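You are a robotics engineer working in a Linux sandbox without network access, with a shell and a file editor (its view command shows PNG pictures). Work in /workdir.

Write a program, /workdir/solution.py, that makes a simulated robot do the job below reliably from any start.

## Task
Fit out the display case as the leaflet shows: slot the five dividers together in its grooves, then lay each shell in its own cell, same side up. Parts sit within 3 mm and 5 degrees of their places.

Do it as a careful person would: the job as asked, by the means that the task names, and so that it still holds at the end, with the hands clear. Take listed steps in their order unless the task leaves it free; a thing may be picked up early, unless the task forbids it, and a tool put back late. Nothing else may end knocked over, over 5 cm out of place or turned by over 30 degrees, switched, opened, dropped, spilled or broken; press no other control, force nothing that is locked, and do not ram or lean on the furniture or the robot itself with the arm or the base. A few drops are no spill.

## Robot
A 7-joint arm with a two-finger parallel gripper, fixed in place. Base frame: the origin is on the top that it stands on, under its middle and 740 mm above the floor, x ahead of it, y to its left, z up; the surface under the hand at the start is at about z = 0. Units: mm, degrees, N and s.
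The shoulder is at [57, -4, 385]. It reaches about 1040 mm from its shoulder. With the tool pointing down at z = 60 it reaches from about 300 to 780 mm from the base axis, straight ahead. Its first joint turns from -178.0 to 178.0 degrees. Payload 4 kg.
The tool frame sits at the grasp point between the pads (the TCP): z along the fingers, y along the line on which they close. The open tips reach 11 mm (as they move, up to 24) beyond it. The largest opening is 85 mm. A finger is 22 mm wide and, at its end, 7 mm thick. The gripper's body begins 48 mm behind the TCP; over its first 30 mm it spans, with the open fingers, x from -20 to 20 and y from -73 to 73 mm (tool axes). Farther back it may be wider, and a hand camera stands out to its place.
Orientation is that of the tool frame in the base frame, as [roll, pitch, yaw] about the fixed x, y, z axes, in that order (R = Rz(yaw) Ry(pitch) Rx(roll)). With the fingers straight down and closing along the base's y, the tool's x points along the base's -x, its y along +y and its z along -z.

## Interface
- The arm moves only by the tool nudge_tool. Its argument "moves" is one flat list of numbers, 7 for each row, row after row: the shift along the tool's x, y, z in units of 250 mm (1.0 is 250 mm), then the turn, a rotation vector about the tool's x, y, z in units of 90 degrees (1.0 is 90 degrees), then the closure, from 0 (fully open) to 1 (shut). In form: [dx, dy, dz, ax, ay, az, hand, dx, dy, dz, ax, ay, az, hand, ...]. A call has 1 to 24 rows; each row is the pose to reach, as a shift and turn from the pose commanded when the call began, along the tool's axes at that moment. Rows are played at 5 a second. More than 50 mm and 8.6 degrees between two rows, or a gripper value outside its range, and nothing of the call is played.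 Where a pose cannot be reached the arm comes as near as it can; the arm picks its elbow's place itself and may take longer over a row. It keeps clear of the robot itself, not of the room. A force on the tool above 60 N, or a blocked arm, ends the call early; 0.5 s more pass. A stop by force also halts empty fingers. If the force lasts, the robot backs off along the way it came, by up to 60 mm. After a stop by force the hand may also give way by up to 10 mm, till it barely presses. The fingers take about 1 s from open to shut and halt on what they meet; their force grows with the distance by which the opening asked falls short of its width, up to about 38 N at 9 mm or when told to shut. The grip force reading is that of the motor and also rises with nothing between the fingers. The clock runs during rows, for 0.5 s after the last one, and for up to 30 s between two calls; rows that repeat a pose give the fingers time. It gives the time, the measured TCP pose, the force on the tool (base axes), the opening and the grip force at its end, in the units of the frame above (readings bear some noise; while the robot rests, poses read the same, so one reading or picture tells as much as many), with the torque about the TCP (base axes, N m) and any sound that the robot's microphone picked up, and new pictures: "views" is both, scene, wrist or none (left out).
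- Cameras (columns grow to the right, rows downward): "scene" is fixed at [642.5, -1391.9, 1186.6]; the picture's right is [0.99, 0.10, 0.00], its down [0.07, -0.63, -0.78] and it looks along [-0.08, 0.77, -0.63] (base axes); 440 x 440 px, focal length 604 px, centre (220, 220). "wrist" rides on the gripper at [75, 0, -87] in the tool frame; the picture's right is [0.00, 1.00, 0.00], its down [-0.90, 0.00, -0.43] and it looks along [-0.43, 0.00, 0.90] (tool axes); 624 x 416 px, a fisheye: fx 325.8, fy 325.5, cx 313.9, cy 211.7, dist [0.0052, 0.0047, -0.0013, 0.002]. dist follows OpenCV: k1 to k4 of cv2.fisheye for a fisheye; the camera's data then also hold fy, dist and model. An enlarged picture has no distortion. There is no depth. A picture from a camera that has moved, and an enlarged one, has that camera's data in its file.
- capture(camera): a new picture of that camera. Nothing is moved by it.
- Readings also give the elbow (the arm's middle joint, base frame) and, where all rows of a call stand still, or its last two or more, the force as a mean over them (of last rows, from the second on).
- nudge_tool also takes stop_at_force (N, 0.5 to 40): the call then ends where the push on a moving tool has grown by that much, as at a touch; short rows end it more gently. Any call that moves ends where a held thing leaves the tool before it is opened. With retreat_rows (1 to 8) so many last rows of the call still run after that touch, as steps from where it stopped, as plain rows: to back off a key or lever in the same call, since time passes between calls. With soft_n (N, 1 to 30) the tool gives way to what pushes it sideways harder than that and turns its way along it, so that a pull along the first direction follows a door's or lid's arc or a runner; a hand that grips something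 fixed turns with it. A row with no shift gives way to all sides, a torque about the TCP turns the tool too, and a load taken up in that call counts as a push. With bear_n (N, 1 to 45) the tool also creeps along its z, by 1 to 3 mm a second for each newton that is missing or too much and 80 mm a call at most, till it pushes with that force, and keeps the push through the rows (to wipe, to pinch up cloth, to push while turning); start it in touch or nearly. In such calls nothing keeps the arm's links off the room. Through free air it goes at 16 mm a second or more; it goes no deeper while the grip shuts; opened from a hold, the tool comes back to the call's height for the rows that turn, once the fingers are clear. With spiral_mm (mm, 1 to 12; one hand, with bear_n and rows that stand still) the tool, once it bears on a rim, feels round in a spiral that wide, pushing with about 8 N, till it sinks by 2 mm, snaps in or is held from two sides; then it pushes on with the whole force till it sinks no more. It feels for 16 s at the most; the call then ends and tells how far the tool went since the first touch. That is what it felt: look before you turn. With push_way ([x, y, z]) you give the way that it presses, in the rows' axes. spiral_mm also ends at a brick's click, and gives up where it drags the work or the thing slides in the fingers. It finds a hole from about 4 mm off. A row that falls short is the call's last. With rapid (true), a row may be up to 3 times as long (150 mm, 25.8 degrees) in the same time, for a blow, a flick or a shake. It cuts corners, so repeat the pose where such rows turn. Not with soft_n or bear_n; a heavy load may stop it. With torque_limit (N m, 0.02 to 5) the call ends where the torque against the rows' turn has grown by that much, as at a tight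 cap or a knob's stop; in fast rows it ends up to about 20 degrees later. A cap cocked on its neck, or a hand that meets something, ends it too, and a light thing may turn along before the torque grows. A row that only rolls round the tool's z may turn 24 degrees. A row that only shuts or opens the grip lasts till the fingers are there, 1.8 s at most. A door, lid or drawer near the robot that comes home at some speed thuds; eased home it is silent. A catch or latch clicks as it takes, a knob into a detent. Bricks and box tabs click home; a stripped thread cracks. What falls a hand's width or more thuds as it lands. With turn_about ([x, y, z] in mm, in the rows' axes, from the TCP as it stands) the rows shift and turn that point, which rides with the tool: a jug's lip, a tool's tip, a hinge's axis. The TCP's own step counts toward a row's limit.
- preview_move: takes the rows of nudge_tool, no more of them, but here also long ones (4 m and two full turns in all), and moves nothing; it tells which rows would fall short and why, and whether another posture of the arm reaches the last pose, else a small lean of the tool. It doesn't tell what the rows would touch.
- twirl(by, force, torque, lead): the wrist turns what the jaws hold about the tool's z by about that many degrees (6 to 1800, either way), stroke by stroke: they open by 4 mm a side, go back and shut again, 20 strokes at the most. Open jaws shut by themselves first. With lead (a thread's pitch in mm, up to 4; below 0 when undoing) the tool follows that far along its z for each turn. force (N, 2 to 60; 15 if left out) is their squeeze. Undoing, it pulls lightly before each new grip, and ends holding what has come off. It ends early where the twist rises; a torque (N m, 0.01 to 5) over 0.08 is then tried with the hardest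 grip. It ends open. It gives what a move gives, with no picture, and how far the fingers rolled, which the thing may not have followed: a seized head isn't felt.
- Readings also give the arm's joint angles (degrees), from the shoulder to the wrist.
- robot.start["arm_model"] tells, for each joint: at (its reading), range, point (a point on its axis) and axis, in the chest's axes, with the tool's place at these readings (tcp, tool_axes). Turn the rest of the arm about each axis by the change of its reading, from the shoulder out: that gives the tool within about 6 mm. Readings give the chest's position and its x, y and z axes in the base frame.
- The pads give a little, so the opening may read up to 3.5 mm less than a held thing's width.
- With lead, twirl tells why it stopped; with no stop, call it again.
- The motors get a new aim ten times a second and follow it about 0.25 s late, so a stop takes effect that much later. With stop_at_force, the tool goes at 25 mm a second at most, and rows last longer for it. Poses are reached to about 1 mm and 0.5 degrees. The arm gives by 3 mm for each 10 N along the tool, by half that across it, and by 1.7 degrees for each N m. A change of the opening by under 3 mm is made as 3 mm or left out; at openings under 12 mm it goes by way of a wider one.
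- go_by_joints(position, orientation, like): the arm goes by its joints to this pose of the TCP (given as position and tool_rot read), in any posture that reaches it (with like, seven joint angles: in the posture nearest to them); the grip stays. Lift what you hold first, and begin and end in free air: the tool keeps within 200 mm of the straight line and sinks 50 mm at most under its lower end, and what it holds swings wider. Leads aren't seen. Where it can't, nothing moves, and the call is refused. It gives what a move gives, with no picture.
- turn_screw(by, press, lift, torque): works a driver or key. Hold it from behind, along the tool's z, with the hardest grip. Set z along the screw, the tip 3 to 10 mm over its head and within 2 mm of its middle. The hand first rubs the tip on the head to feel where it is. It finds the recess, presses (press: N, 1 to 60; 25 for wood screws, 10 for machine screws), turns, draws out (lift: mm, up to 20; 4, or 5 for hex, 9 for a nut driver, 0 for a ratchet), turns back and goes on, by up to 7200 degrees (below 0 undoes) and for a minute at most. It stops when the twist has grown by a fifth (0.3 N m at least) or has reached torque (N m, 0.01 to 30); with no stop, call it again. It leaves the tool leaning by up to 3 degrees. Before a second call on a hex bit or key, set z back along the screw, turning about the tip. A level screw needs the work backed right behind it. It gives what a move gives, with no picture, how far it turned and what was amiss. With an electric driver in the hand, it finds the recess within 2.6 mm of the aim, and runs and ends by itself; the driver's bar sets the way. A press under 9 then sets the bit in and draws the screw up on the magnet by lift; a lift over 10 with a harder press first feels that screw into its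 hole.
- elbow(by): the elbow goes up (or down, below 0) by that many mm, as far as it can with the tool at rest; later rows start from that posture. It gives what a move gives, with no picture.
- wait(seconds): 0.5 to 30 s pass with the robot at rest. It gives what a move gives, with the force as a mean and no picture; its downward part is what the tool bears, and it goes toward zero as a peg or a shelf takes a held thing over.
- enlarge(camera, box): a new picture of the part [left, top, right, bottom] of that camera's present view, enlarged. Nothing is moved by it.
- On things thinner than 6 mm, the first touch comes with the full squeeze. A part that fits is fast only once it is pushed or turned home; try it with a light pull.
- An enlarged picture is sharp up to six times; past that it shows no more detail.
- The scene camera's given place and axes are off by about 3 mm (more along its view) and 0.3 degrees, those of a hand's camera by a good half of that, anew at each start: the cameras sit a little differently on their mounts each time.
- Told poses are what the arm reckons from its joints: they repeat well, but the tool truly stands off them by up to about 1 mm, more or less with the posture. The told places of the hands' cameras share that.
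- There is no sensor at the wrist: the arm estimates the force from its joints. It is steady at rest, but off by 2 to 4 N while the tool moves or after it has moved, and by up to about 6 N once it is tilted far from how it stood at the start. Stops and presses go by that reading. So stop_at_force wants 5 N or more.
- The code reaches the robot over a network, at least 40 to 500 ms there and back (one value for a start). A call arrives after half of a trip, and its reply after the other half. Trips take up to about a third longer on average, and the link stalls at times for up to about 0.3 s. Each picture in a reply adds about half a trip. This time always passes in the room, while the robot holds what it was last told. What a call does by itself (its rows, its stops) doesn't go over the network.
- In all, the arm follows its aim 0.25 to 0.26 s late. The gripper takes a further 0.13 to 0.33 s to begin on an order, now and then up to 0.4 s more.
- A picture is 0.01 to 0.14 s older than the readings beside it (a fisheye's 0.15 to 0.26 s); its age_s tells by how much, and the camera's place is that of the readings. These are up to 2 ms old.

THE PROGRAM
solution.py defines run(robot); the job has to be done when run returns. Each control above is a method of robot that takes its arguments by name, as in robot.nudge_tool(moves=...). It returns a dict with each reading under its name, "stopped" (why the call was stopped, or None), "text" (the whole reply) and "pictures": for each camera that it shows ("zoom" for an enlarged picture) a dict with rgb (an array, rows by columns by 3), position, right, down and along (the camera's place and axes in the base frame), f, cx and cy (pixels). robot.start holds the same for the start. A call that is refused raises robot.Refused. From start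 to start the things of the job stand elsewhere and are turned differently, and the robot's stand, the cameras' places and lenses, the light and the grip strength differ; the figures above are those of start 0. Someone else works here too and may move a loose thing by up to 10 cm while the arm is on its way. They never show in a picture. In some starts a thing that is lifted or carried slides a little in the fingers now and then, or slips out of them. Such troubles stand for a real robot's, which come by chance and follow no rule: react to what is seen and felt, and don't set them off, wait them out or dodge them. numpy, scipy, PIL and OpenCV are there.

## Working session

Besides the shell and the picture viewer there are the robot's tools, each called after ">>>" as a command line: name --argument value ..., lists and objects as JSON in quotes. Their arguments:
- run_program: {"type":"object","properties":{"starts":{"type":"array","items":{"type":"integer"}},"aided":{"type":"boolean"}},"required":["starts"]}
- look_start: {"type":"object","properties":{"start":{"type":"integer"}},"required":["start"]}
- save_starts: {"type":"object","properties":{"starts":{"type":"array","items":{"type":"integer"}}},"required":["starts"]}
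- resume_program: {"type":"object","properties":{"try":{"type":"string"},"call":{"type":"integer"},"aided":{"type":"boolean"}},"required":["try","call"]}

Start 0 reads:
time_s: 0.0
position: [511.2, 8.6, 351.1]
tool_rot: [-180.0, 0.0, 179.7]
wrist_force: [0.0, 0.0, 0.0]
ft_torque: [0.0, 0.0, 0.0]
gripper_width: 85.3
gripper_force: 0.1
joint angles: [-39.7, 41.8, -74.5, 87.6, 40.5, 81.5, 142.6]
elbow: [265.9, -184.0, 703.0]
chest position: [0.1, 0.1, 384.8]
chest axes: [[1.0, 0.0, 0.0], [0.0, 1.0, 0.0], [0.0, 0.0, 1.0]]
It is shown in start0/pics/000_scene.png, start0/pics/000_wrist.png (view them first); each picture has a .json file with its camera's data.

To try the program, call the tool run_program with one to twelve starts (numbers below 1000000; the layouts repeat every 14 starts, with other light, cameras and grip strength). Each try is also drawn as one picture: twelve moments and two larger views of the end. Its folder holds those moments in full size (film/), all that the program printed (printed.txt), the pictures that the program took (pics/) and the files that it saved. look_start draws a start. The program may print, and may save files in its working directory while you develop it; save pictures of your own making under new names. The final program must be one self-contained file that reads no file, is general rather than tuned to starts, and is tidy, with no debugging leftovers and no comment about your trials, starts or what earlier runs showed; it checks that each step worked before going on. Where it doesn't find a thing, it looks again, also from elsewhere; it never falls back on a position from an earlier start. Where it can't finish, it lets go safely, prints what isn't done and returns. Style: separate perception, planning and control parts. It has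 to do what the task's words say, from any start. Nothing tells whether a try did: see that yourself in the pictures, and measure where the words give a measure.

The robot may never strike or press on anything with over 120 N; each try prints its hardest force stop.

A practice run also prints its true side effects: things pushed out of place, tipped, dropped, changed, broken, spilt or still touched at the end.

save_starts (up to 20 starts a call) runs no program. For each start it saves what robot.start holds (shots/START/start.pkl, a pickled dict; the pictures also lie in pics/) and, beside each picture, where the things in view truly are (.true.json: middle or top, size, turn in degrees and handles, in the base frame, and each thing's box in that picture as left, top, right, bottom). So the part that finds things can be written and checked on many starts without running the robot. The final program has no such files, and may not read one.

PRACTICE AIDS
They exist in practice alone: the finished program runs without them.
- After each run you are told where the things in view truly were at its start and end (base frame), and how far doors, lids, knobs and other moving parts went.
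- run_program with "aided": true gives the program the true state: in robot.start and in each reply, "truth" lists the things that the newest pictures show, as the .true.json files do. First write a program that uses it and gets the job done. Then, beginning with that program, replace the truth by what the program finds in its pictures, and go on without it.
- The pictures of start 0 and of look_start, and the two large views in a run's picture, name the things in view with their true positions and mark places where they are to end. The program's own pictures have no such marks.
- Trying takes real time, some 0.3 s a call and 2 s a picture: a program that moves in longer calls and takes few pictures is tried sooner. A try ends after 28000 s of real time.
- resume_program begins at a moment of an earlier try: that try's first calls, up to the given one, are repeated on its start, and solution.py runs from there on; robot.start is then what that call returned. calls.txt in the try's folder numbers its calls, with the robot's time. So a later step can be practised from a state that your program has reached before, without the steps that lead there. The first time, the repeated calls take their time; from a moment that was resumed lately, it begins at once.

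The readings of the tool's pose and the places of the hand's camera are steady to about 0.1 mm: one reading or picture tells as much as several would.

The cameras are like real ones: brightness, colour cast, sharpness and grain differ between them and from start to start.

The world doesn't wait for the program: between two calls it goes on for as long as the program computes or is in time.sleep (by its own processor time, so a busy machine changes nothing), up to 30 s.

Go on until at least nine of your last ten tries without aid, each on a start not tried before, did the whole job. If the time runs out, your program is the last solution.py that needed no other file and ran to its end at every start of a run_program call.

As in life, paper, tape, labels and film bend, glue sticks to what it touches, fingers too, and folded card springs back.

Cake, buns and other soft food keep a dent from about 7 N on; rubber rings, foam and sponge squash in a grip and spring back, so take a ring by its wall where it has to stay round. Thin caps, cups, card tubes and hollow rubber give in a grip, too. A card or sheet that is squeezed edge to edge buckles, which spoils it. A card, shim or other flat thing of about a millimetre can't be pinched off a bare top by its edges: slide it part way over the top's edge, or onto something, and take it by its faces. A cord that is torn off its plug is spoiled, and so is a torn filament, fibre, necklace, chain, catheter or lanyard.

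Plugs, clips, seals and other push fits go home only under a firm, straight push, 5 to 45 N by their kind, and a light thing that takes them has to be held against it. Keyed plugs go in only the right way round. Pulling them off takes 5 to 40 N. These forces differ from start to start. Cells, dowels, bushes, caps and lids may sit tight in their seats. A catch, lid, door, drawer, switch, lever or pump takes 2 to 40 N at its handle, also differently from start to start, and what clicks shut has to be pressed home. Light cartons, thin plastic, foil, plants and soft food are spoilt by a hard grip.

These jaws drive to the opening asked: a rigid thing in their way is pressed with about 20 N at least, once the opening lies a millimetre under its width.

```bash
cd /workdir; ls -laR . | head -50; cat start0/pics/*.json; nproc; python3 -V; pip list 2>/dev/null
```

```text
.:
total 16
drwxr-xr-x  4 agent agent 4096 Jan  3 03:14 .
drwxr-xr-x 22 root  root  4096 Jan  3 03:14 ..
drwxr-xr-x  2 agent agent 4096 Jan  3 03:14 pics
drwxr-xr-x  3 agent agent 4096 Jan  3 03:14 start0

./pics:
total 8
drwxr-xr-x 2 agent agent 4096 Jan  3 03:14 .
drwxr-xr-x 4 agent agent 4096 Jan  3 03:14 ..

./start0:
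total 12
drwxr-xr-x 3 agent agent 4096 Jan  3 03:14 .
drwxr-xr-x 4 agent agent 4096 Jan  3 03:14 ..
drwxr-xr-x 2 agent agent 4096 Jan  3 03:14 pics

./start0/pics:
total 736
drwxr-xr-x 2 agent agent   4096 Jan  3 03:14 .
drwxr-xr-x 3 agent agent   4096 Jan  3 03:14 ..
-rw-r--r-- 1 agent agent    196 Jan  1  1970 000_scene.json
-rw-r--r-- 1 agent agent 358057 Jan  1  1970 000_scene.png
-rw-r--r-- 1 agent agent    266 Jan  1  1970 000_wrist.json
-rw-r--r-- 1 agent agent 373336 Jan  1  1970 000_wrist.png
{"position": [642.5, -1391.9, 1186.6], "right": [0.9946, 0.1042, 0.0], "down": [0.0656, -0.6261, -0.7769], "along": [-0.081, 0.7727, -0.6296], "f": 604.4, "cx": 220.0, "cy": 220.0, "age_s": 0.063}{"position": [434.7, 10.5, 438.8], "right": [0.0045, 1.0, 0.0007], "down": [0.9029, -0.0043, 0.4299], "along": [0.4299, -0.0013, -0.9029], "f": 325.8, "cx": 313.9, "cy": 211.7, "fy": 325.5, "dist": [0.0052, 0.0047, -0.0013, 0.002], "model": "fisheye", "age_s": 0.23}2
Python 3.13.15
```

View /workdir/start0/pics/000_scene.png

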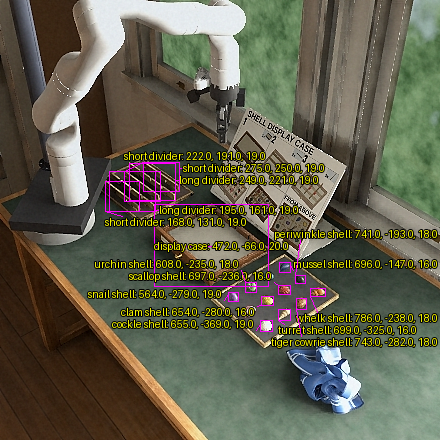

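View /workdir/start0/pics/000_wrist.png

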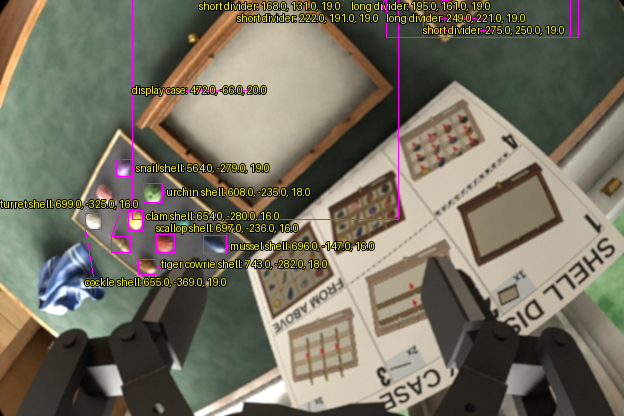

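>>> save_starts --starts '[0,1,2,3,4,5,6,7,8,9,10,11,12,13]'

```text
shots/0: start.pkl, pics/000_scene.true.json, pics/000_wrist.true.json
shots/1: start.pkl, pics/000_scene.true.json, pics/000_wrist.true.json
shots/2: start.pkl, pics/000_scene.true.json, pics/000_wrist.true.json
shots/3: start.pkl, pics/000_scene.true.json, pics/000_wrist.true.json
shots/4: start.pkl, pics/000_scene.true.json, pics/000_wrist.true.json
shots/5: start.pkl, pics/000_scene.true.json, pics/000_wrist.true.json
shots/6: start.pkl, pics/000_scene.true.json, pics/000_wrist.true.json
shots/7: start.pkl, pics/000_scene.true.json, pics/000_wrist.true.json
shots/8: start.pkl, pics/000_scene.true.json, pics/000_wrist.true.json
shots/9: start.pkl, pics/000_scene.true.json, pics/000_wrist.true.json
shots/10: start.pkl, pics/000_scene.true.json, pics/000_wrist.true.json
shots/11: start.pkl, pics/000_scene.true.json, pics/000_wrist.true.json
shots/12: start.pkl, pics/000_scene.true.json, pics/000_wrist.true.json
shots/13: start.pkl, pics/000_scene.true.json, pics/000_wrist.true.json
```

```bash
cd /workdir; ls -R shots | head -30; python3 -c "
import numpy, scipy, cv2, PIL; print(numpy.__version__, scipy.__version__, cv2.__version__, PIL.__version__)"; python3 -c "import sklearn"; python3 -c "import torch"; python3 -c "import matplotlib"; free -g; which gcc g++
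```

```text
shots:
0
1
10
11
12
13
2
3
4
5
6
7
8
9

shots/0:
pics
start.pkl

shots/0/pics:
000_scene.json
000_scene.png
000_scene.true.json
000_wrist.json
000_wrist.png
000_wrist.true.json

shots/1:
pics
2.3.5 1.16.1 4.12.0 12.3.0
               total        used        free      shared  buff/cache   available
Mem:               3           0           3           0           0           3
Swap:              0           0           0Traceback (most recent call last):
  File "<string>", line 1, in <module>
    import sklearn
ModuleNotFoundError: No module named 'sklearn'
Traceback (most recent call last):
  File "<string>", line 1, in <module>
    import torch
ModuleNotFoundError: No module named 'torch'
Traceback (most recent call last):
  File "<string>", line 1, in <module>
    import matplotlib
ModuleNotFoundError: No module named 'matplotlib'
which: no gcc in (/usr/local/sbin:/usr/local/bin:/usr/sbin:/usr/bin:/sbin:/bin)
which: no g++ in (/usr/local/sbin:/usr/local/bin:/usr/sbin:/usr/bin:/sbin:/bin)
```

```bash
cd /workdir; cat shots/0/pics/000_scene.true.json; echo; cat shots/0/pics/000_wrist.true.json; python3 -c "
import pickle
d=pickle.load(open('shots/0/start.pkl','rb'))
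for k,v in d.items():
    if k!='pictures': print(k, v)
    else:
        for c,p in v.items(): print(c, {a:(b if a!='rgb' else b.shape) for a,b in p.items()})
"
python3 -c "
from PIL import Image
W=Image.new('RGB',(440*4,440*4))
for i in range(14):
    W.paste(Image.open(f'shots/{i}/pics/000_scene.png'),((i%4)*440,(i//4)*440))
W.save('pics/scenes.png')
W=Image.new('RGB',(624*3,416*5))
for i in range(14):
    W.paste(Image.open(f'shots/{i}/pics/000_wrist.png'),((i%3)*624,(i//3)*416))
W.save('pics/wrists.png')
"
```

```text
{"time_s": 0.0, "things": [{"name": "display case", "centre": [472.0, -66.0, 20.0], "size": [271.0, 233.0, 40.0], "yaw": -46.0, "tilt": 0, "foot_top_z": [0.0, 40.0], "box": [154, 204, 268, 286]}, {"name": "long divider", "centre": [195.0, 161.0, 19.0], "size": [247.0, 5.0, 22.0], "yaw": -42.0, "tilt": 0, "foot_top_z": [8.0, 30.0], "box": [109, 171, 155, 211]}, {"name": "long divider", "centre": [249.0, 221.0, 19.0], "size": [247.0, 5.0, 22.0], "yaw": -42.0, "tilt": 0, "foot_top_z": [8.0, 30.0], "box": [129, 163, 175, 200]}, {"name": "short divider", "centre": [168.0, 131.0, 19.0], "size": [186.0, 5.0, 22.0], "yaw": -42.0, "tilt": 0, "foot_top_z": [8.0, 30.0], "box": [105, 181, 139, 211]}, {"name": "short divider", "centre": [222.0, 191.0, 19.0], "size": [186.0, 5.0, 22.0], "yaw": -42.0, "tilt": 0, "foot_top_z": [8.0, 30.0], "box": [124, 171, 160, 201]}, {"name": "short divider", "centre": [275.0, 250.0, 19.0], "size": [186.0, 5.0, 22.0], "yaw": -42.0, "tilt": 0, "foot_top_z": [8.0, 30.0], "box": [143, 162, 179, 191]}, {"name": "scallop shell", "centre": [697.0, -236.0, 16.0], "size": [31.0, 32.0, 16.0], "yaw": 29.0, "tilt": 0, "foot_top_z": [8.0, 24.0], "box": [278, 285, 290, 294]}, {"name": "cockle shell", "centre": [655.0, -369.0, 19.0], "size": [29.0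, 28.0, 22.0], "yaw": 44.0, "tilt": 0, "foot_top_z": [8.0, 30.0], "box": [260, 320, 272, 331]}, {"name": "mussel shell", "centre": [696.0, -147.0, 16.0], "size": [39.0, 21.0, 17.0], "yaw": 53.0, "tilt": 0, "foot_top_z": [8.0, 25.0], "box": [279, 262, 290, 272]}, {"name": "clam shell", "centre": [654.0, -280.0, 16.0], "size": [26.0, 34.0, 17.0], "yaw": 68.0, "tilt": 0, "foot_top_z": [8.0, 25.0], "box": [261, 296, 273, 305]}, {"name": "whelk shell", "centre": [786.0, -238.0, 18.0], "size": [39.0, 23.0, 20.0], "yaw": 27.0, "tilt": 0, "foot_top_z": [8.0, 28.0], "box": [310, 288, 325, 296]}, {"name": "snail shell", "centre": [564.0, -279.0, 19.0], "size": [26.0, 28.0, 22.0], "yaw": 20.0, "tilt": 0, "foot_top_z": [8.0, 30.0], "box": [228, 292, 238, 301]}, {"name": "turret shell", "centre": [699.0, -325.0, 16.0], "size": [42.0, 18.0, 17.0], "yaw": 55.0, "tilt": 0, "foot_top_z": [8.0, 25.0], "box": [278, 309, 290, 320]}, {"name": "periwinkle shell", "centre": [741.0, -193.0, 18.0], "size": [23.0, 26.0, 20.0], "yaw": 40.0, "tilt": 0, "foot_top_z": [8.0, 28.0], "box": [295, 275, 305, 283]}, {"name": "urchin shell", "centre": [608.0, -235.0, 18.0], "size": [29.0, 30.0, 20.0], "yaw": 31.0, "tilt": 0, "foot_top_z": [8.0, 28.0], "box": [245, 282, 256, 292]}, {"name": "tiger cowrie shell", "centre": [743.0, -282.0, 18.0], "size": [35.0, 24.0, 20.0], "yaw": 66.0, "tilt": 0, "foot_top_z": [8.0, 28.0], "box": [296, 298, 306, 309]}]}
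{"time_s": 0.0, "things": [{"name": "display case", "centre": [472.0, -66.0, 20.0], "size": [271.0, 233.0, 40.0], "yaw": -46.0, "tilt": 0, "foot_top_z": [0.0, 40.0], "box": [132, -34, 398, 219]}, {"name": "long divider", "centre": [195.0, 161.0, 19.0], "size": [247.0, 5.0, 22.0], "yaw": -42.0, "tilt": 0, "foot_top_z": [8.0, 30.0], "box": [351, -163, 545, -7]}, {"name": "long divider", "centre": [249.0, 221.0, 19.0], "size": [247.0, 5.0, 22.0], "yaw": -42.0, "tilt": 0, "foot_top_z": [8.0, 30.0], "box": [386, -132, 578, 37]}, {"name": "short divider", "centre": [168.0, 131.0, 19.0], "size": [186.0, 5.0, 22.0], "yaw": -42.0, "tilt": 0, "foot_top_z": [8.0, 30.0], "box": [347, -163, 492, -54]}, {"name": "short divider", "centre": [222.0, 191.0, 19.0], "size": [186.0, 5.0, 22.0], "yaw": -42.0, "tilt": 0, "foot_top_z": [8.0, 30.0], "box": [385, -135, 537, -7]}, {"name": "short divider", "centre": [275.0, 250.0, 19.0], "size": [186.0, 5.0, 22.0], "yaw": -42.0, "tilt": 0, "foot_top_z": [8.0, 30.0], "box": [423, -98, 570, 37]}, {"name": "scallop shell", "centre": [697.0, -236.0, 16.0], "size": [31.0, 32.0, 16.0], "yaw": 29.0, "tilt": 0, "foot_top_z": [8.0, 24.0], "box": [156, 234, 174, 252]}, {"name": "cockle shell", "centre": [655.0, -369.0, 19.0], "size": [29.0, 28.0, 22.0], "yaw": 44.0, "tilt": 0, "foot_top_z": [8.0, 30.0], "box": [85, 213, 101, 229]}, {"name": "mussel shell", "centre": [696.0, -147.0, 16.0], "size": [39.0, 21.0, 17.0], "yaw": 53.0, "tilt": 0, "foot_top_z": [8.0, 25.0], "box": [203, 235, 226, 253]}, {"name": "clam shell", "centre": [654.0, -280.0, 16.0], "size": [26.0, 34.0, 17.0], "yaw": 68.0, "tilt": 0, "foot_top_z": [8.0, 25.0], "box": [128, 210, 142, 230]}, {"name": "whelk shell", "centre": [786.0, -238.0, 18.0], "size": [39.0, 23.0, 20.0], "yaw": 27.0, "tilt":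 0, "foot_top_z": [8.0, 28.0]}, {"name": "snail shell", "centre": [564.0, -279.0, 19.0], "size": [26.0, 28.0, 22.0], "yaw": 20.0, "tilt": 0, "foot_top_z": [8.0, 30.0], "box": [116, 159, 132, 176]}, {"name": "turret shell", "centre": [699.0, -325.0, 16.0], "size": [42.0, 18.0, 17.0], "yaw": 55.0, "tilt": 0, "foot_top_z": [8.0, 25.0], "box": [111, 236, 130, 252]}, {"name": "periwinkle shell", "centre": [741.0, -193.0, 18.0], "size": [23.0, 26.0, 20.0], "yaw": 40.0, "tilt": 0, "foot_top_z": [8.0, 28.0]}, {"name": "urchin shell", "centre": [608.0, -235.0, 18.0], "size": [29.0, 30.0, 20.0], "yaw": 31.0, "tilt": 0, "foot_top_z": [8.0, 28.0], "box": [143, 183, 162, 202]}, {"name": "tiger cowrie shell", "centre": [743.0, -282.0, 18.0], "size": [35.0, 24.0, 20.0], "yaw": 66.0, "tilt": 0, "foot_top_z": [8.0, 28.0], "box": [138, 259, 157, 274]}]}stopped None
text time_s: 0.0
position: [511.2, 8.6, 351.1]
tool_rot: [-180.0, 0.0, 179.7]
wrist_force: [0.0, 0.0, 0.0]
ft_torque: [0.0, 0.0, 0.0]
gripper_width: 85.3
gripper_force: 0.1
joint angles: [-39.7, 41.8, -74.5, 87.6, 40.5, 81.5, 142.6]
elbow: [265.9, -184.0, 703.0]
chest position: [0.1, 0.1, 384.8]
chest axes: [[1.0, 0.0, 0.0], [0.0, 1.0, 0.0], [0.0, 0.0, 1.0]]
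time_s 0.0
position [511.2, 8.6, 351.1]
tool_rot [-180.0, 0.0, 179.7]
wrist_force [0.0, 0.0, 0.0]
ft_torque [0.0, 0.0, 0.0]
gripper_width 85.3
gripper_force 0.1
joint angles [-39.7, 41.8, -74.5, 87.6, 40.5, 81.5, 142.6]
elbow [265.9, -184.0, 703.0]
chest position [0.1, 0.1, 384.8]
chest axes [[1.0, 0.0, 0.0], [0.0, 1.0, 0.0], [0.0, 0.0, 1.0]]
scene {'position': array([  642.5, -1391.9,  1186.6]), 'right': array([0.9946, 0.1042, 0.    ]), 'down': array([ 0.0656, -0.6261, -0.7769]), 'along': array([-0.081 ,  0.7727, -0.6296]), 'f': 604.4, 'cx': 220.0, 'cy': 220.0, 'age_s': 0.063, 'rgb': (440, 440, 3)}
wrist {'position': array([434.7,  10.5, 438.8]), 'right': array([4.5e-03, 1.0e+00, 7.0e-04]), 'down': array([ 0.9029, -0.0043,  0.4299]), 'along': array([ 0.4299, -0.0013, -0.9029]), 'f': 325.8, 'cx': 313.9, 'cy': 211.7, 'fy': 325.5, 'dist': array([ 0.0052,  0.0047, -0.0013,  0.002 ]), 'model': 'fisheye', 'age_s': 0.23, 'rgb': (416, 624, 3)}
arm_model {'at': [-39.65, 41.79, -74.54, 87.63, 40.48, 81.55, 142.62], 'range': [[-175.0, 175.0], [-126.0, 126.0], [-175.0, 175.0], [2.0, 145.0], [-175.0, 175.0], [-117.0, 117.0], [-175.0, 175.0]], 'point': [[60.0, 0.0, -128.3], [56.6, -4.1, 0.0], [160.4, -98.5, 156.9], [265.9, -183.7, 317.9], [427.9, -55.0, 291.4], [511.3, 8.4, 275.8], [511.2, 8.5, 108.4]], 'axis': [[0.0, 0.0, 1.0], [0.6381, 0.7699, 0.0], [-0.513, 0.4252, -0.7456], [-0.3832, 0.6639, 0.6422], [-0.7886, -0.5971, 0.1467], [-0.6037, 0.7972, 0.0001], [-0.0002, -0.0003, 1.0]], 'slides': [False, False, False, False, False, False, False], 'tcp': [511.2, 8.6, -33.7], 'tool_axes': [[-1.0, 0.0044, -0.0002], [0.0044, 1.0, 0.0003], [0.0002, 0.0003, -1.0]]}
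```

View /workdir/pics/scenes.png

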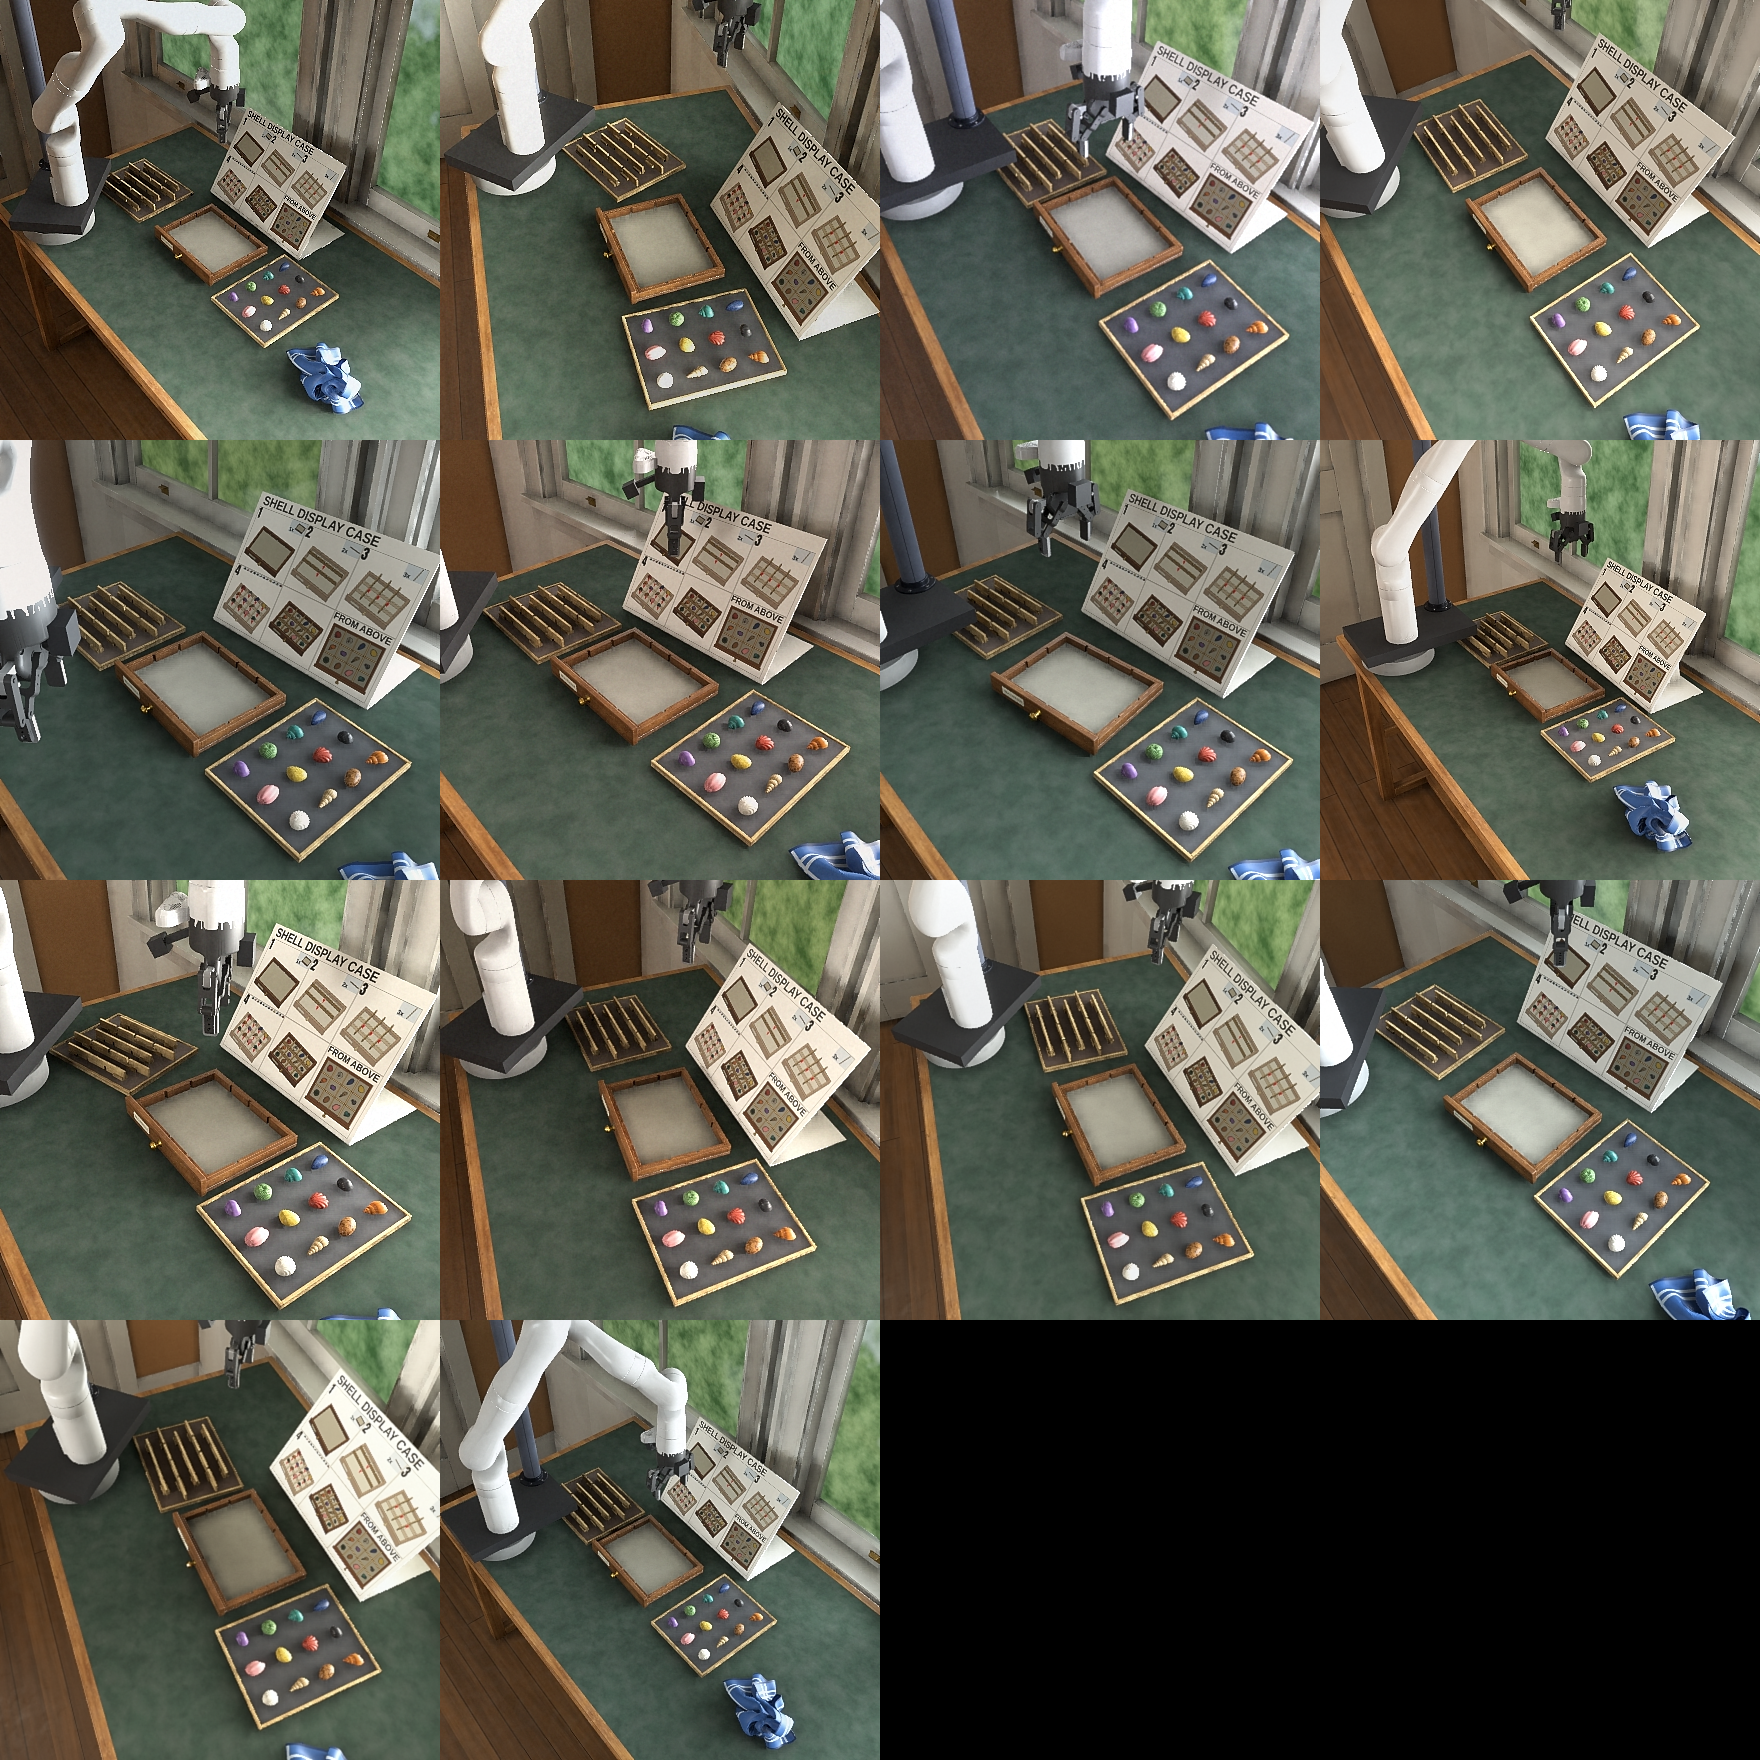

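View /workdir/pics/wrists.png

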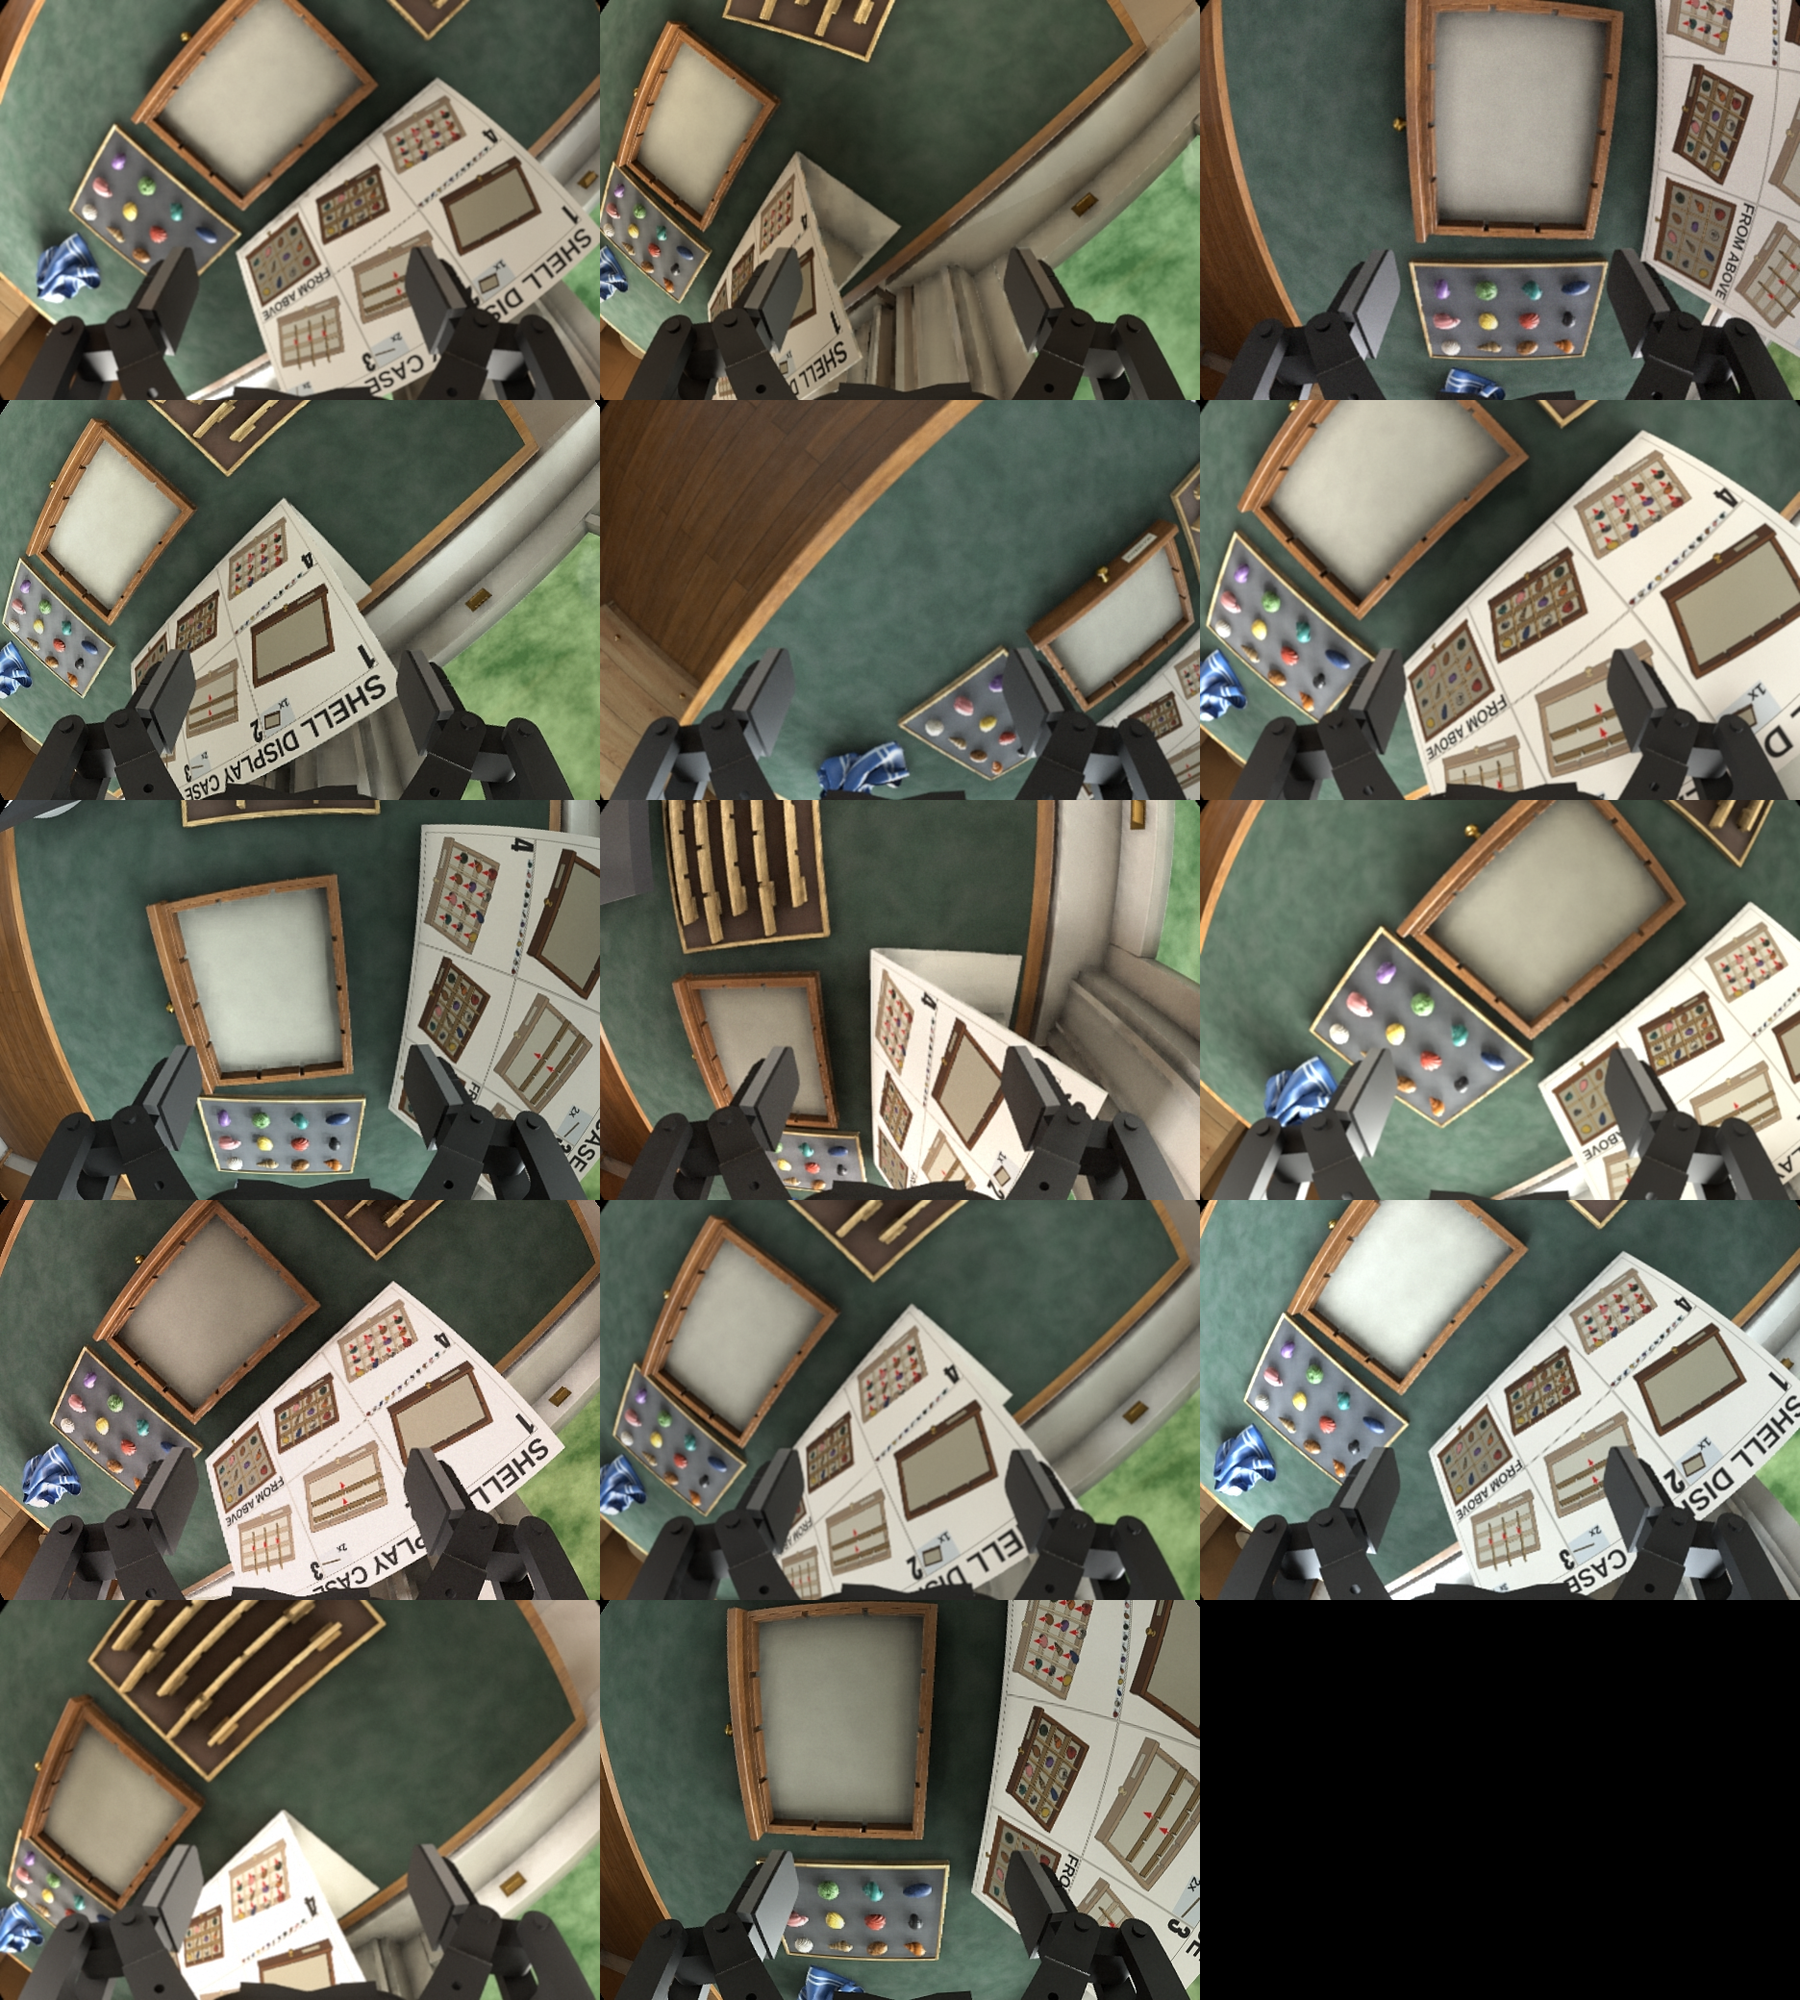

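```bash
cd /workdir; cat > /tmp/a.py <<'E'
import json,pickle,numpy as np
for i in range(14):
    d=pickle.load(open(f'shots/{i}/start.pkl','rb'))
    T={}
    L=[]
    for c in ('scene','wrist'):
        for t in json.load(open(f'shots/{i}/pics/000_{c}.true.json'))['things']:
            t.pop('box',None)
            if t not in L: L.append(t)
    print('==',i,d['position'],d['tool_rot'],d['joint angles'],d['chest position'], d['pictures']['scene']['position'], d['pictures']['scene']['f'],d['pictures']['wrist']['f'])
    if i in (1,2,7):
        for t in L: print('   ',t['name'],t['centre'],t['size'],t['yaw'],t['foot_top_z'])
    else:
        for t in L:
            if 'case' in t['name'] or 'clam' in t['name']: print('   ',t['name'],t['centre'],t['size'],t['yaw'],t['foot_top_z'])
        print('    ',[(t['name'][0],t['centre'][:2],t['yaw']) for t in L if 'divider' in t['name']])
print(set(k for t in L for k in t))
E
python3 /tmp/a.py
```

```text
== 0 [511.2, 8.6, 351.1] [-180.0, 0.0, 179.7] [-39.7, 41.8, -74.5, 87.6, 40.5, 81.5, 142.6] [0.1, 0.1, 384.8] [  642.5 -1391.9  1186.6] 604.4 325.8
    display case [472.0, -66.0, 20.0] [271.0, 233.0, 40.0] -46.0 [0.0, 40.0]
    clam shell [654.0, -280.0, 16.0] [26.0, 34.0, 17.0] 68.0 [8.0, 25.0]
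     [('l', [195.0, 161.0], -42.0), ('l', [249.0, 221.0], -42.0), ('s', [168.0, 131.0], -42.0), ('s', [222.0, 191.0], -42.0), ('s', [275.0, 250.0], -42.0)]
== 1 [474.9, 264.6, 331.3] [180.0, 0.0, 180.0] [17.4, 30.6, -24.3, 82.5, 12.9, 69.7, 136.8] [0.0, -0.1, 384.7] [ 935.  -897.2 1010. ] 604.4 325.8
    display case [465.0, -75.0, 20.0] [271.0, 233.0, 40.0] -41.0 [0.0, 40.0]
    long divider [213.0, 135.0, 19.0] [247.0, 5.0, 22.0] -23.0 [8.0, 30.0]
    long divider [244.0, 208.0, 19.0] [247.0, 5.0, 22.0] -23.0 [8.0, 30.0]
    short divider [198.0, 98.0, 19.0] [186.0, 5.0, 22.0] -23.0 [8.0, 30.0]
    short divider [229.0, 171.0, 19.0] [186.0, 5.0, 22.0] -23.0 [8.0, 30.0]
    short divider [260.0, 245.0, 19.0] [186.0, 5.0, 22.0] -23.0 [8.0, 30.0]
    scallop shell [697.0, -236.0, 16.0] [31.0, 32.0, 16.0] 29.0 [8.0, 24.0]
    cockle shell [655.0, -369.0, 19.0] [29.0, 28.0, 22.0] 44.0 [8.0, 30.0]
    mussel shell [696.0, -147.0, 16.0] [39.0, 21.0, 17.0] 53.0 [8.0, 25.0]
    clam shell [654.0, -280.0, 16.0] [26.0, 34.0, 17.0] 68.0 [8.0, 25.0]
    whelk shell [786.0, -238.0, 18.0] [39.0, 23.0, 20.0] 27.0 [8.0, 28.0]
    snail shell [564.0, -279.0, 19.0] [26.0, 28.0, 22.0] 20.0 [8.0, 30.0]
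    turret shell [699.0, -325.0, 16.0] [42.0, 18.0, 17.0] 55.0 [8.0, 25.0]
    periwinkle shell [741.0, -193.0, 18.0] [23.0, 26.0, 20.0] 40.0 [8.0, 28.0]
    urchin shell [608.0, -235.0, 18.0] [29.0, 30.0, 20.0] 31.0 [8.0, 28.0]
    tiger cowrie shell [743.0, -282.0, 18.0] [35.0, 24.0, 20.0] 66.0 [8.0, 28.0]
== 2 [383.7, 284.7, 258.5] [180.0, 0.0, 180.0] [34.2, 26.6, -9.9, 102.0, 5.6, 51.9, 133.4] [-0.0, -0.1, 384.8] [ 959.6 -104.1  767.2] 478.9 325.8
    display case [373.0, 286.0, 20.0] [271.0, 233.0, 40.0] -2.0 [0.0, 40.0]
    long divider [73.0, 258.0, 19.0] [247.0, 5.0, 22.0] 1.0 [8.0, 30.0]
    long divider [72.0, 338.0, 19.0] [247.0, 5.0, 22.0] 1.0 [8.0, 30.0]
    short divider [74.0, 218.0, 19.0] [186.0, 5.0, 22.0] 1.0 [8.0, 30.0]
    short divider [72.0, 298.0, 19.0] [186.0, 5.0, 22.0] 1.0 [8.0, 30.0]
    short divider [71.0, 378.0, 19.0] [186.0, 5.0, 22.0] 1.0 [8.0, 30.0]
    scallop shell [660.0, 325.0, 16.0] [31.0, 32.0, 16.0] 74.0 [8.0, 24.0]
    cockle shell [724.0, 202.0, 19.0] [29.0, 28.0, 22.0] 89.0 [8.0, 30.0]
    mussel shell [596.0, 388.0, 16.0] [39.0, 21.0, 17.0] 98.0 [8.0, 25.0]
    clam shell [660.0, 264.0, 16.0] [26.0, 34.0, 17.0] 113.0 [8.0, 25.0]
    whelk shell [724.0, 387.0, 18.0] [39.0, 23.0, 20.0] 72.0 [8.0, 28.0]
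    snail shell [596.0, 202.0, 19.0] [26.0, 28.0, 22.0] 65.0 [8.0, 30.0]
    turret shell [724.0, 264.0, 16.0] [42.0, 18.0, 17.0] 100.0 [8.0, 25.0]
    periwinkle shell [660.0, 388.0, 18.0] [23.0, 26.0, 20.0] 85.0 [8.0, 28.0]
    urchin shell [596.0, 264.0, 18.0] [29.0, 30.0, 20.0] 76.0 [8.0, 28.0]
    tiger cowrie shell [724.0, 326.0, 18.0] [35.0, 24.0, 20.0] 111.0 [8.0, 28.0]
== 3 [475.5, 262.2, 351.4] [-180.0, -0.1, -180.0] [16.6, 29.7, -25.2, 80.2, 12.6, 72.9, 137.4] [0.2, 0.1, 384.7] [ 595.3 -639.2  863.5] 445.9 325.8
    display case [465.0, -59.0, 20.0] [271.0, 233.0, 40.0] -45.0 [0.0, 40.0]
    clam shell [654.0, -280.0, 16.0] [26.0, 34.0, 17.0] 68.0 [8.0, 25.0]
     [('l', [211.0, 160.0], -47.0), ('l', [270.0, 215.0], -47.0), ('s', [182.0, 133.0], -47.0), ('s', [241.0, 187.0], -47.0), ('s', [299.0, 242.0], -47.0)]
== 4 [341.4, -422.8, 276.5] [180.0, 0.0, 180.0] [-53.9, 33.3, 4.3, 85.2, -2.7, 61.5, -121.3] [0.2, -0.1, 384.8] [ 576.3 -849.6  685.7] 533.8 325.8
    display case [465.0, -82.0, 20.0] [271.0, 233.0, 40.0] -48.0 [0.0, 40.0]
    clam shell [654.0, -280.0, 16.0] [26.0, 34.0, 17.0] 68.0 [8.0, 25.0]
     [('l', [219.0, 114.0], -45.0), ('l', [275.0, 170.0], -45.0), ('s', [190.0, 86.0], -45.0), ('s', [247.0, 142.0], -45.0), ('s', [303.0, 199.0], -45.0)]
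== 5 [537.1, 80.7, 242.8] [-180.0, 0.0, -180.0] [-18.6, 42.3, -47.5, 91.7, 34.3, 61.6, 141.6] [-0.1, 0.0, 384.9] [ 533.9 -853.9  648.2] 509.0 325.8
    display case [455.0, -71.0, 20.0] [271.0, 233.0, 40.0] -48.0 [0.0, 40.0]
    clam shell [654.0, -280.0, 16.0] [26.0, 34.0, 17.0] 68.0 [8.0, 25.0]
     [('l', [218.0, 140.0], -48.0), ('l', [278.0, 193.0], -48.0), ('s', [189.0, 113.0], -48.0), ('s', [248.0, 166.0], -48.0), ('s', [308.0, 220.0], -48.0)]
== 6 [294.0, 330.8, 277.9] [180.0, 0.0, 179.9] [47.9, 21.9, -8.9, 105.2, 4.2, 53.2, 121.3] [0.1, -0.0, 384.9] [ 966.1 -198.6  693.5] 511.2 325.8
    display case [376.0, 269.0, 20.0] [271.0, 233.0, 40.0] 7.0 [0.0, 40.0]
    clam shell [660.0, 264.0, 16.0] [26.0, 34.0, 17.0] 113.0 [8.0, 25.0]
     [('l', [30.0, 261.0], 2.0), ('l', [27.0, 341.0], 2.0), ('s', [32.0, 221.0], 2.0), ('s', [28.0, 301.0], 2.0), ('s', [25.0, 381.0], 2.0)]
== 7 [199.7, 505.0, 284.2] [180.0, 0.0, -180.0] [67.8, 35.6, -11.3, 80.4, 7.2, 64.7, 99.9] [0.1, 0.1, 384.8] [1558.6 -506.6 1005.3] 604.4 325.8
    display case [386.0, 284.0, 20.0] [271.0, 233.0, 40.0] 0.0 [0.0, 40.0]
    long divider [80.0, 263.0, 19.0] [247.0, 5.0, 22.0] 3.0 [8.0, 30.0]
    long divider [76.0, 343.0, 19.0] [247.0, 5.0, 22.0] 3.0 [8.0, 30.0]
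    short divider [82.0, 223.0, 19.0] [186.0, 5.0, 22.0] 3.0 [8.0, 30.0]
    short divider [78.0, 303.0, 19.0] [186.0, 5.0, 22.0] 3.0 [8.0, 30.0]
    short divider [74.0, 383.0, 19.0] [186.0, 5.0, 22.0] 3.0 [8.0, 30.0]
    scallop shell [660.0, 325.0, 16.0] [31.0, 32.0, 16.0] 74.0 [8.0, 24.0]
    cockle shell [724.0, 202.0, 19.0] [29.0, 28.0, 22.0] 89.0 [8.0, 30.0]
    mussel shell [596.0, 388.0, 16.0] [39.0, 21.0, 17.0] 98.0 [8.0, 25.0]
    clam shell [660.0, 264.0, 16.0] [26.0, 34.0, 17.0] 113.0 [8.0, 25.0]
    whelk shell [724.0, 387.0, 18.0] [39.0, 23.0, 20.0] 72.0 [8.0, 28.0]
    snail shell [596.0, 202.0, 19.0] [26.0, 28.0, 22.0] 65.0 [8.0, 30.0]
    turret shell [724.0, 264.0, 16.0] [42.0, 18.0, 17.0] 100.0 [8.0, 25.0]
    periwinkle shell [660.0, 388.0, 18.0] [23.0, 26.0, 20.0] 85.0 [8.0, 28.0]
    urchin shell [596.0, 264.0, 18.0] [29.0, 30.0, 20.0] 76.0 [8.0, 28.0]
    tiger cowrie shell [724.0, 326.0, 18.0] [35.0, 24.0, 20.0] 111.0 [8.0, 28.0]
== 8 [511.8, -133.4, 282.8] [-180.0, 0.0, -180.0] [11.1, 33.0, 43.5, 93.5, -24.8, 63.5, -141.0] [-0.1, -0.1, 384.8] [ 640.2 -815.8  660.5] 518.2 325.8
    display case [480.0, -86.0, 20.0] [271.0, 233.0, 40.0] -45.0 [0.0, 40.0]
    clam shell [654.0, -280.0, 16.0] [26.0, 34.0, 17.0] 68.0 [8.0, 25.0]
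     [('l', [219.0, 115.0], -28.0), ('l', [257.0, 186.0], -28.0), ('s', [200.0, 80.0], -28.0), ('s', [238.0, 151.0], -28.0), ('s', [276.0, 221.0], -28.0)]
== 9 [481.3, 78.5, 351.1] [179.9, 0.0, -180.0] [-28.8, 31.8, -61.9, 92.1, 28.9, 73.8, 142.1] [-0.1, -0.2, 384.9] [ 742.7 -709.7  763.6] 466.1 325.8
    display case [466.0, -72.0, 20.0] [271.0, 233.0, 40.0] -47.0 [0.0, 40.0]
    clam shell [654.0, -280.0, 16.0] [26.0, 34.0, 17.0] 68.0 [8.0, 25.0]
     [('l', [199.0, 164.0], -44.0), ('l', [254.0, 222.0], -44.0), ('s', [171.0, 135.0], -44.0), ('s', [226.0, 193.0], -44.0), ('s', [281.0, 251.0], -44.0)]
== 10 [473.9, 176.1, 308.5] [179.9, -0.1, 179.9] [-4.4, 30.5, -41.7, 93.1, 21.8, 64.9, 137.2] [-0.0, -0.1, 384.8] [ 728.1 -630.7  840.9] 454.9 325.8
    display case [478.0, -77.0, 20.0] [271.0, 233.0, 40.0] -41.0 [0.0, 40.0]
    clam shell [654.0, -280.0, 16.0] [26.0, 34.0, 17.0] 68.0 [8.0, 25.0]
     [('l', [217.0, 135.0], -47.0), ('l', [276.0, 190.0], -47.0), ('s', [188.0, 108.0], -47.0), ('s', [246.0, 163.0], -47.0), ('s', [305.0, 217.0], -47.0)]
== 11 [540.9, 53.9, 334.0] [180.0, 0.1, 180.0] [-25.0, 37.8, -55.1, 83.3, 31.3, 75.1, 147.6] [0.1, -0.0, 384.8] [ 533.6 -710.2  828. ] 477.5 325.8
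    display case [467.0, -87.0, 20.0] [271.0, 233.0, 40.0] -42.0 [0.0, 40.0]
    clam shell [654.0, -280.0, 16.0] [26.0, 34.0, 17.0] 68.0 [8.0, 25.0]
     [('l', [213.0, 154.0], -40.0), ('l', [264.0, 215.0], -40.0), ('s', [188.0, 123.0], -40.0), ('s', [239.0, 184.0], -40.0), ('s', [290.0, 246.0], -40.0)]
== 12 [370.9, 216.0, 262.3] [180.0, 0.0, 180.0] [19.3, 21.5, -20.1, 111.1, 9.6, 49.1, 135.6] [0.0, -0.1, 384.8] [ 634.2 -587.2  900.7] 445.1 325.8
    display case [472.0, -81.0, 20.0] [271.0, 233.0, 40.0] -44.0 [0.0, 40.0]
    clam shell [654.0, -280.0, 16.0] [26.0, 34.0, 17.0] 68.0 [8.0, 25.0]
     [('l', [228.0, 103.0], -48.0), ('l', [288.0, 157.0], -48.0), ('s', [198.0, 77.0], -48.0), ('s', [258.0, 130.0], -48.0), ('s', [317.0, 184.0], -48.0)]
== 13 [382.1, 365.5, 259.6] [180.0, 0.0, 180.0] [42.9, 32.7, -8.7, 90.7, 5.6, 57.1, 126.7] [-0.1, 0.1, 384.9] [1305.6 -404.1 1372.1] 604.4 325.8
    display case [370.0, 280.0, 20.0] [271.0, 233.0, 40.0] -2.0 [0.0, 40.0]
    clam shell [660.0, 264.0, 16.0] [26.0, 34.0, 17.0] 113.0 [8.0, 25.0]
     [('l', [75.0, 256.0], -1.0), ('l', [77.0, 336.0], -1.0), ('s', [74.0, 216.0], -1.0), ('s', [76.0, 296.0], -1.0), ('s', [78.0, 376.0], -1.0)]
{'foot_top_z', 'centre', 'name', 'yaw', 'size', 'tilt'}
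```

>>> look_start --start 6

```text
time_s: 0.0
position: [294.0, 330.8, 277.9]
tool_rot: [180.0, 0.0, 179.9]
wrist_force: [0.0, 0.0, 0.0]
ft_torque: [0.0, 0.0, 0.0]
gripper_width: 85.1
gripper_force: 0.1
joint angles: [47.9, 21.9, -8.9, 105.2, 4.2, 53.2, 121.3]
elbow: [168.9, 112.1, 776.0]
chest position: [0.1, -0.0, 384.9]
chest axes: [[1.0, -0.0004, 0.0], [0.0004, 1.0, 0.0], [0.0, 0.0, 1.0]]
pictures: runs/002_start6/pics/000_scene.png, runs/002_start6/pics/000_wrist.png
```

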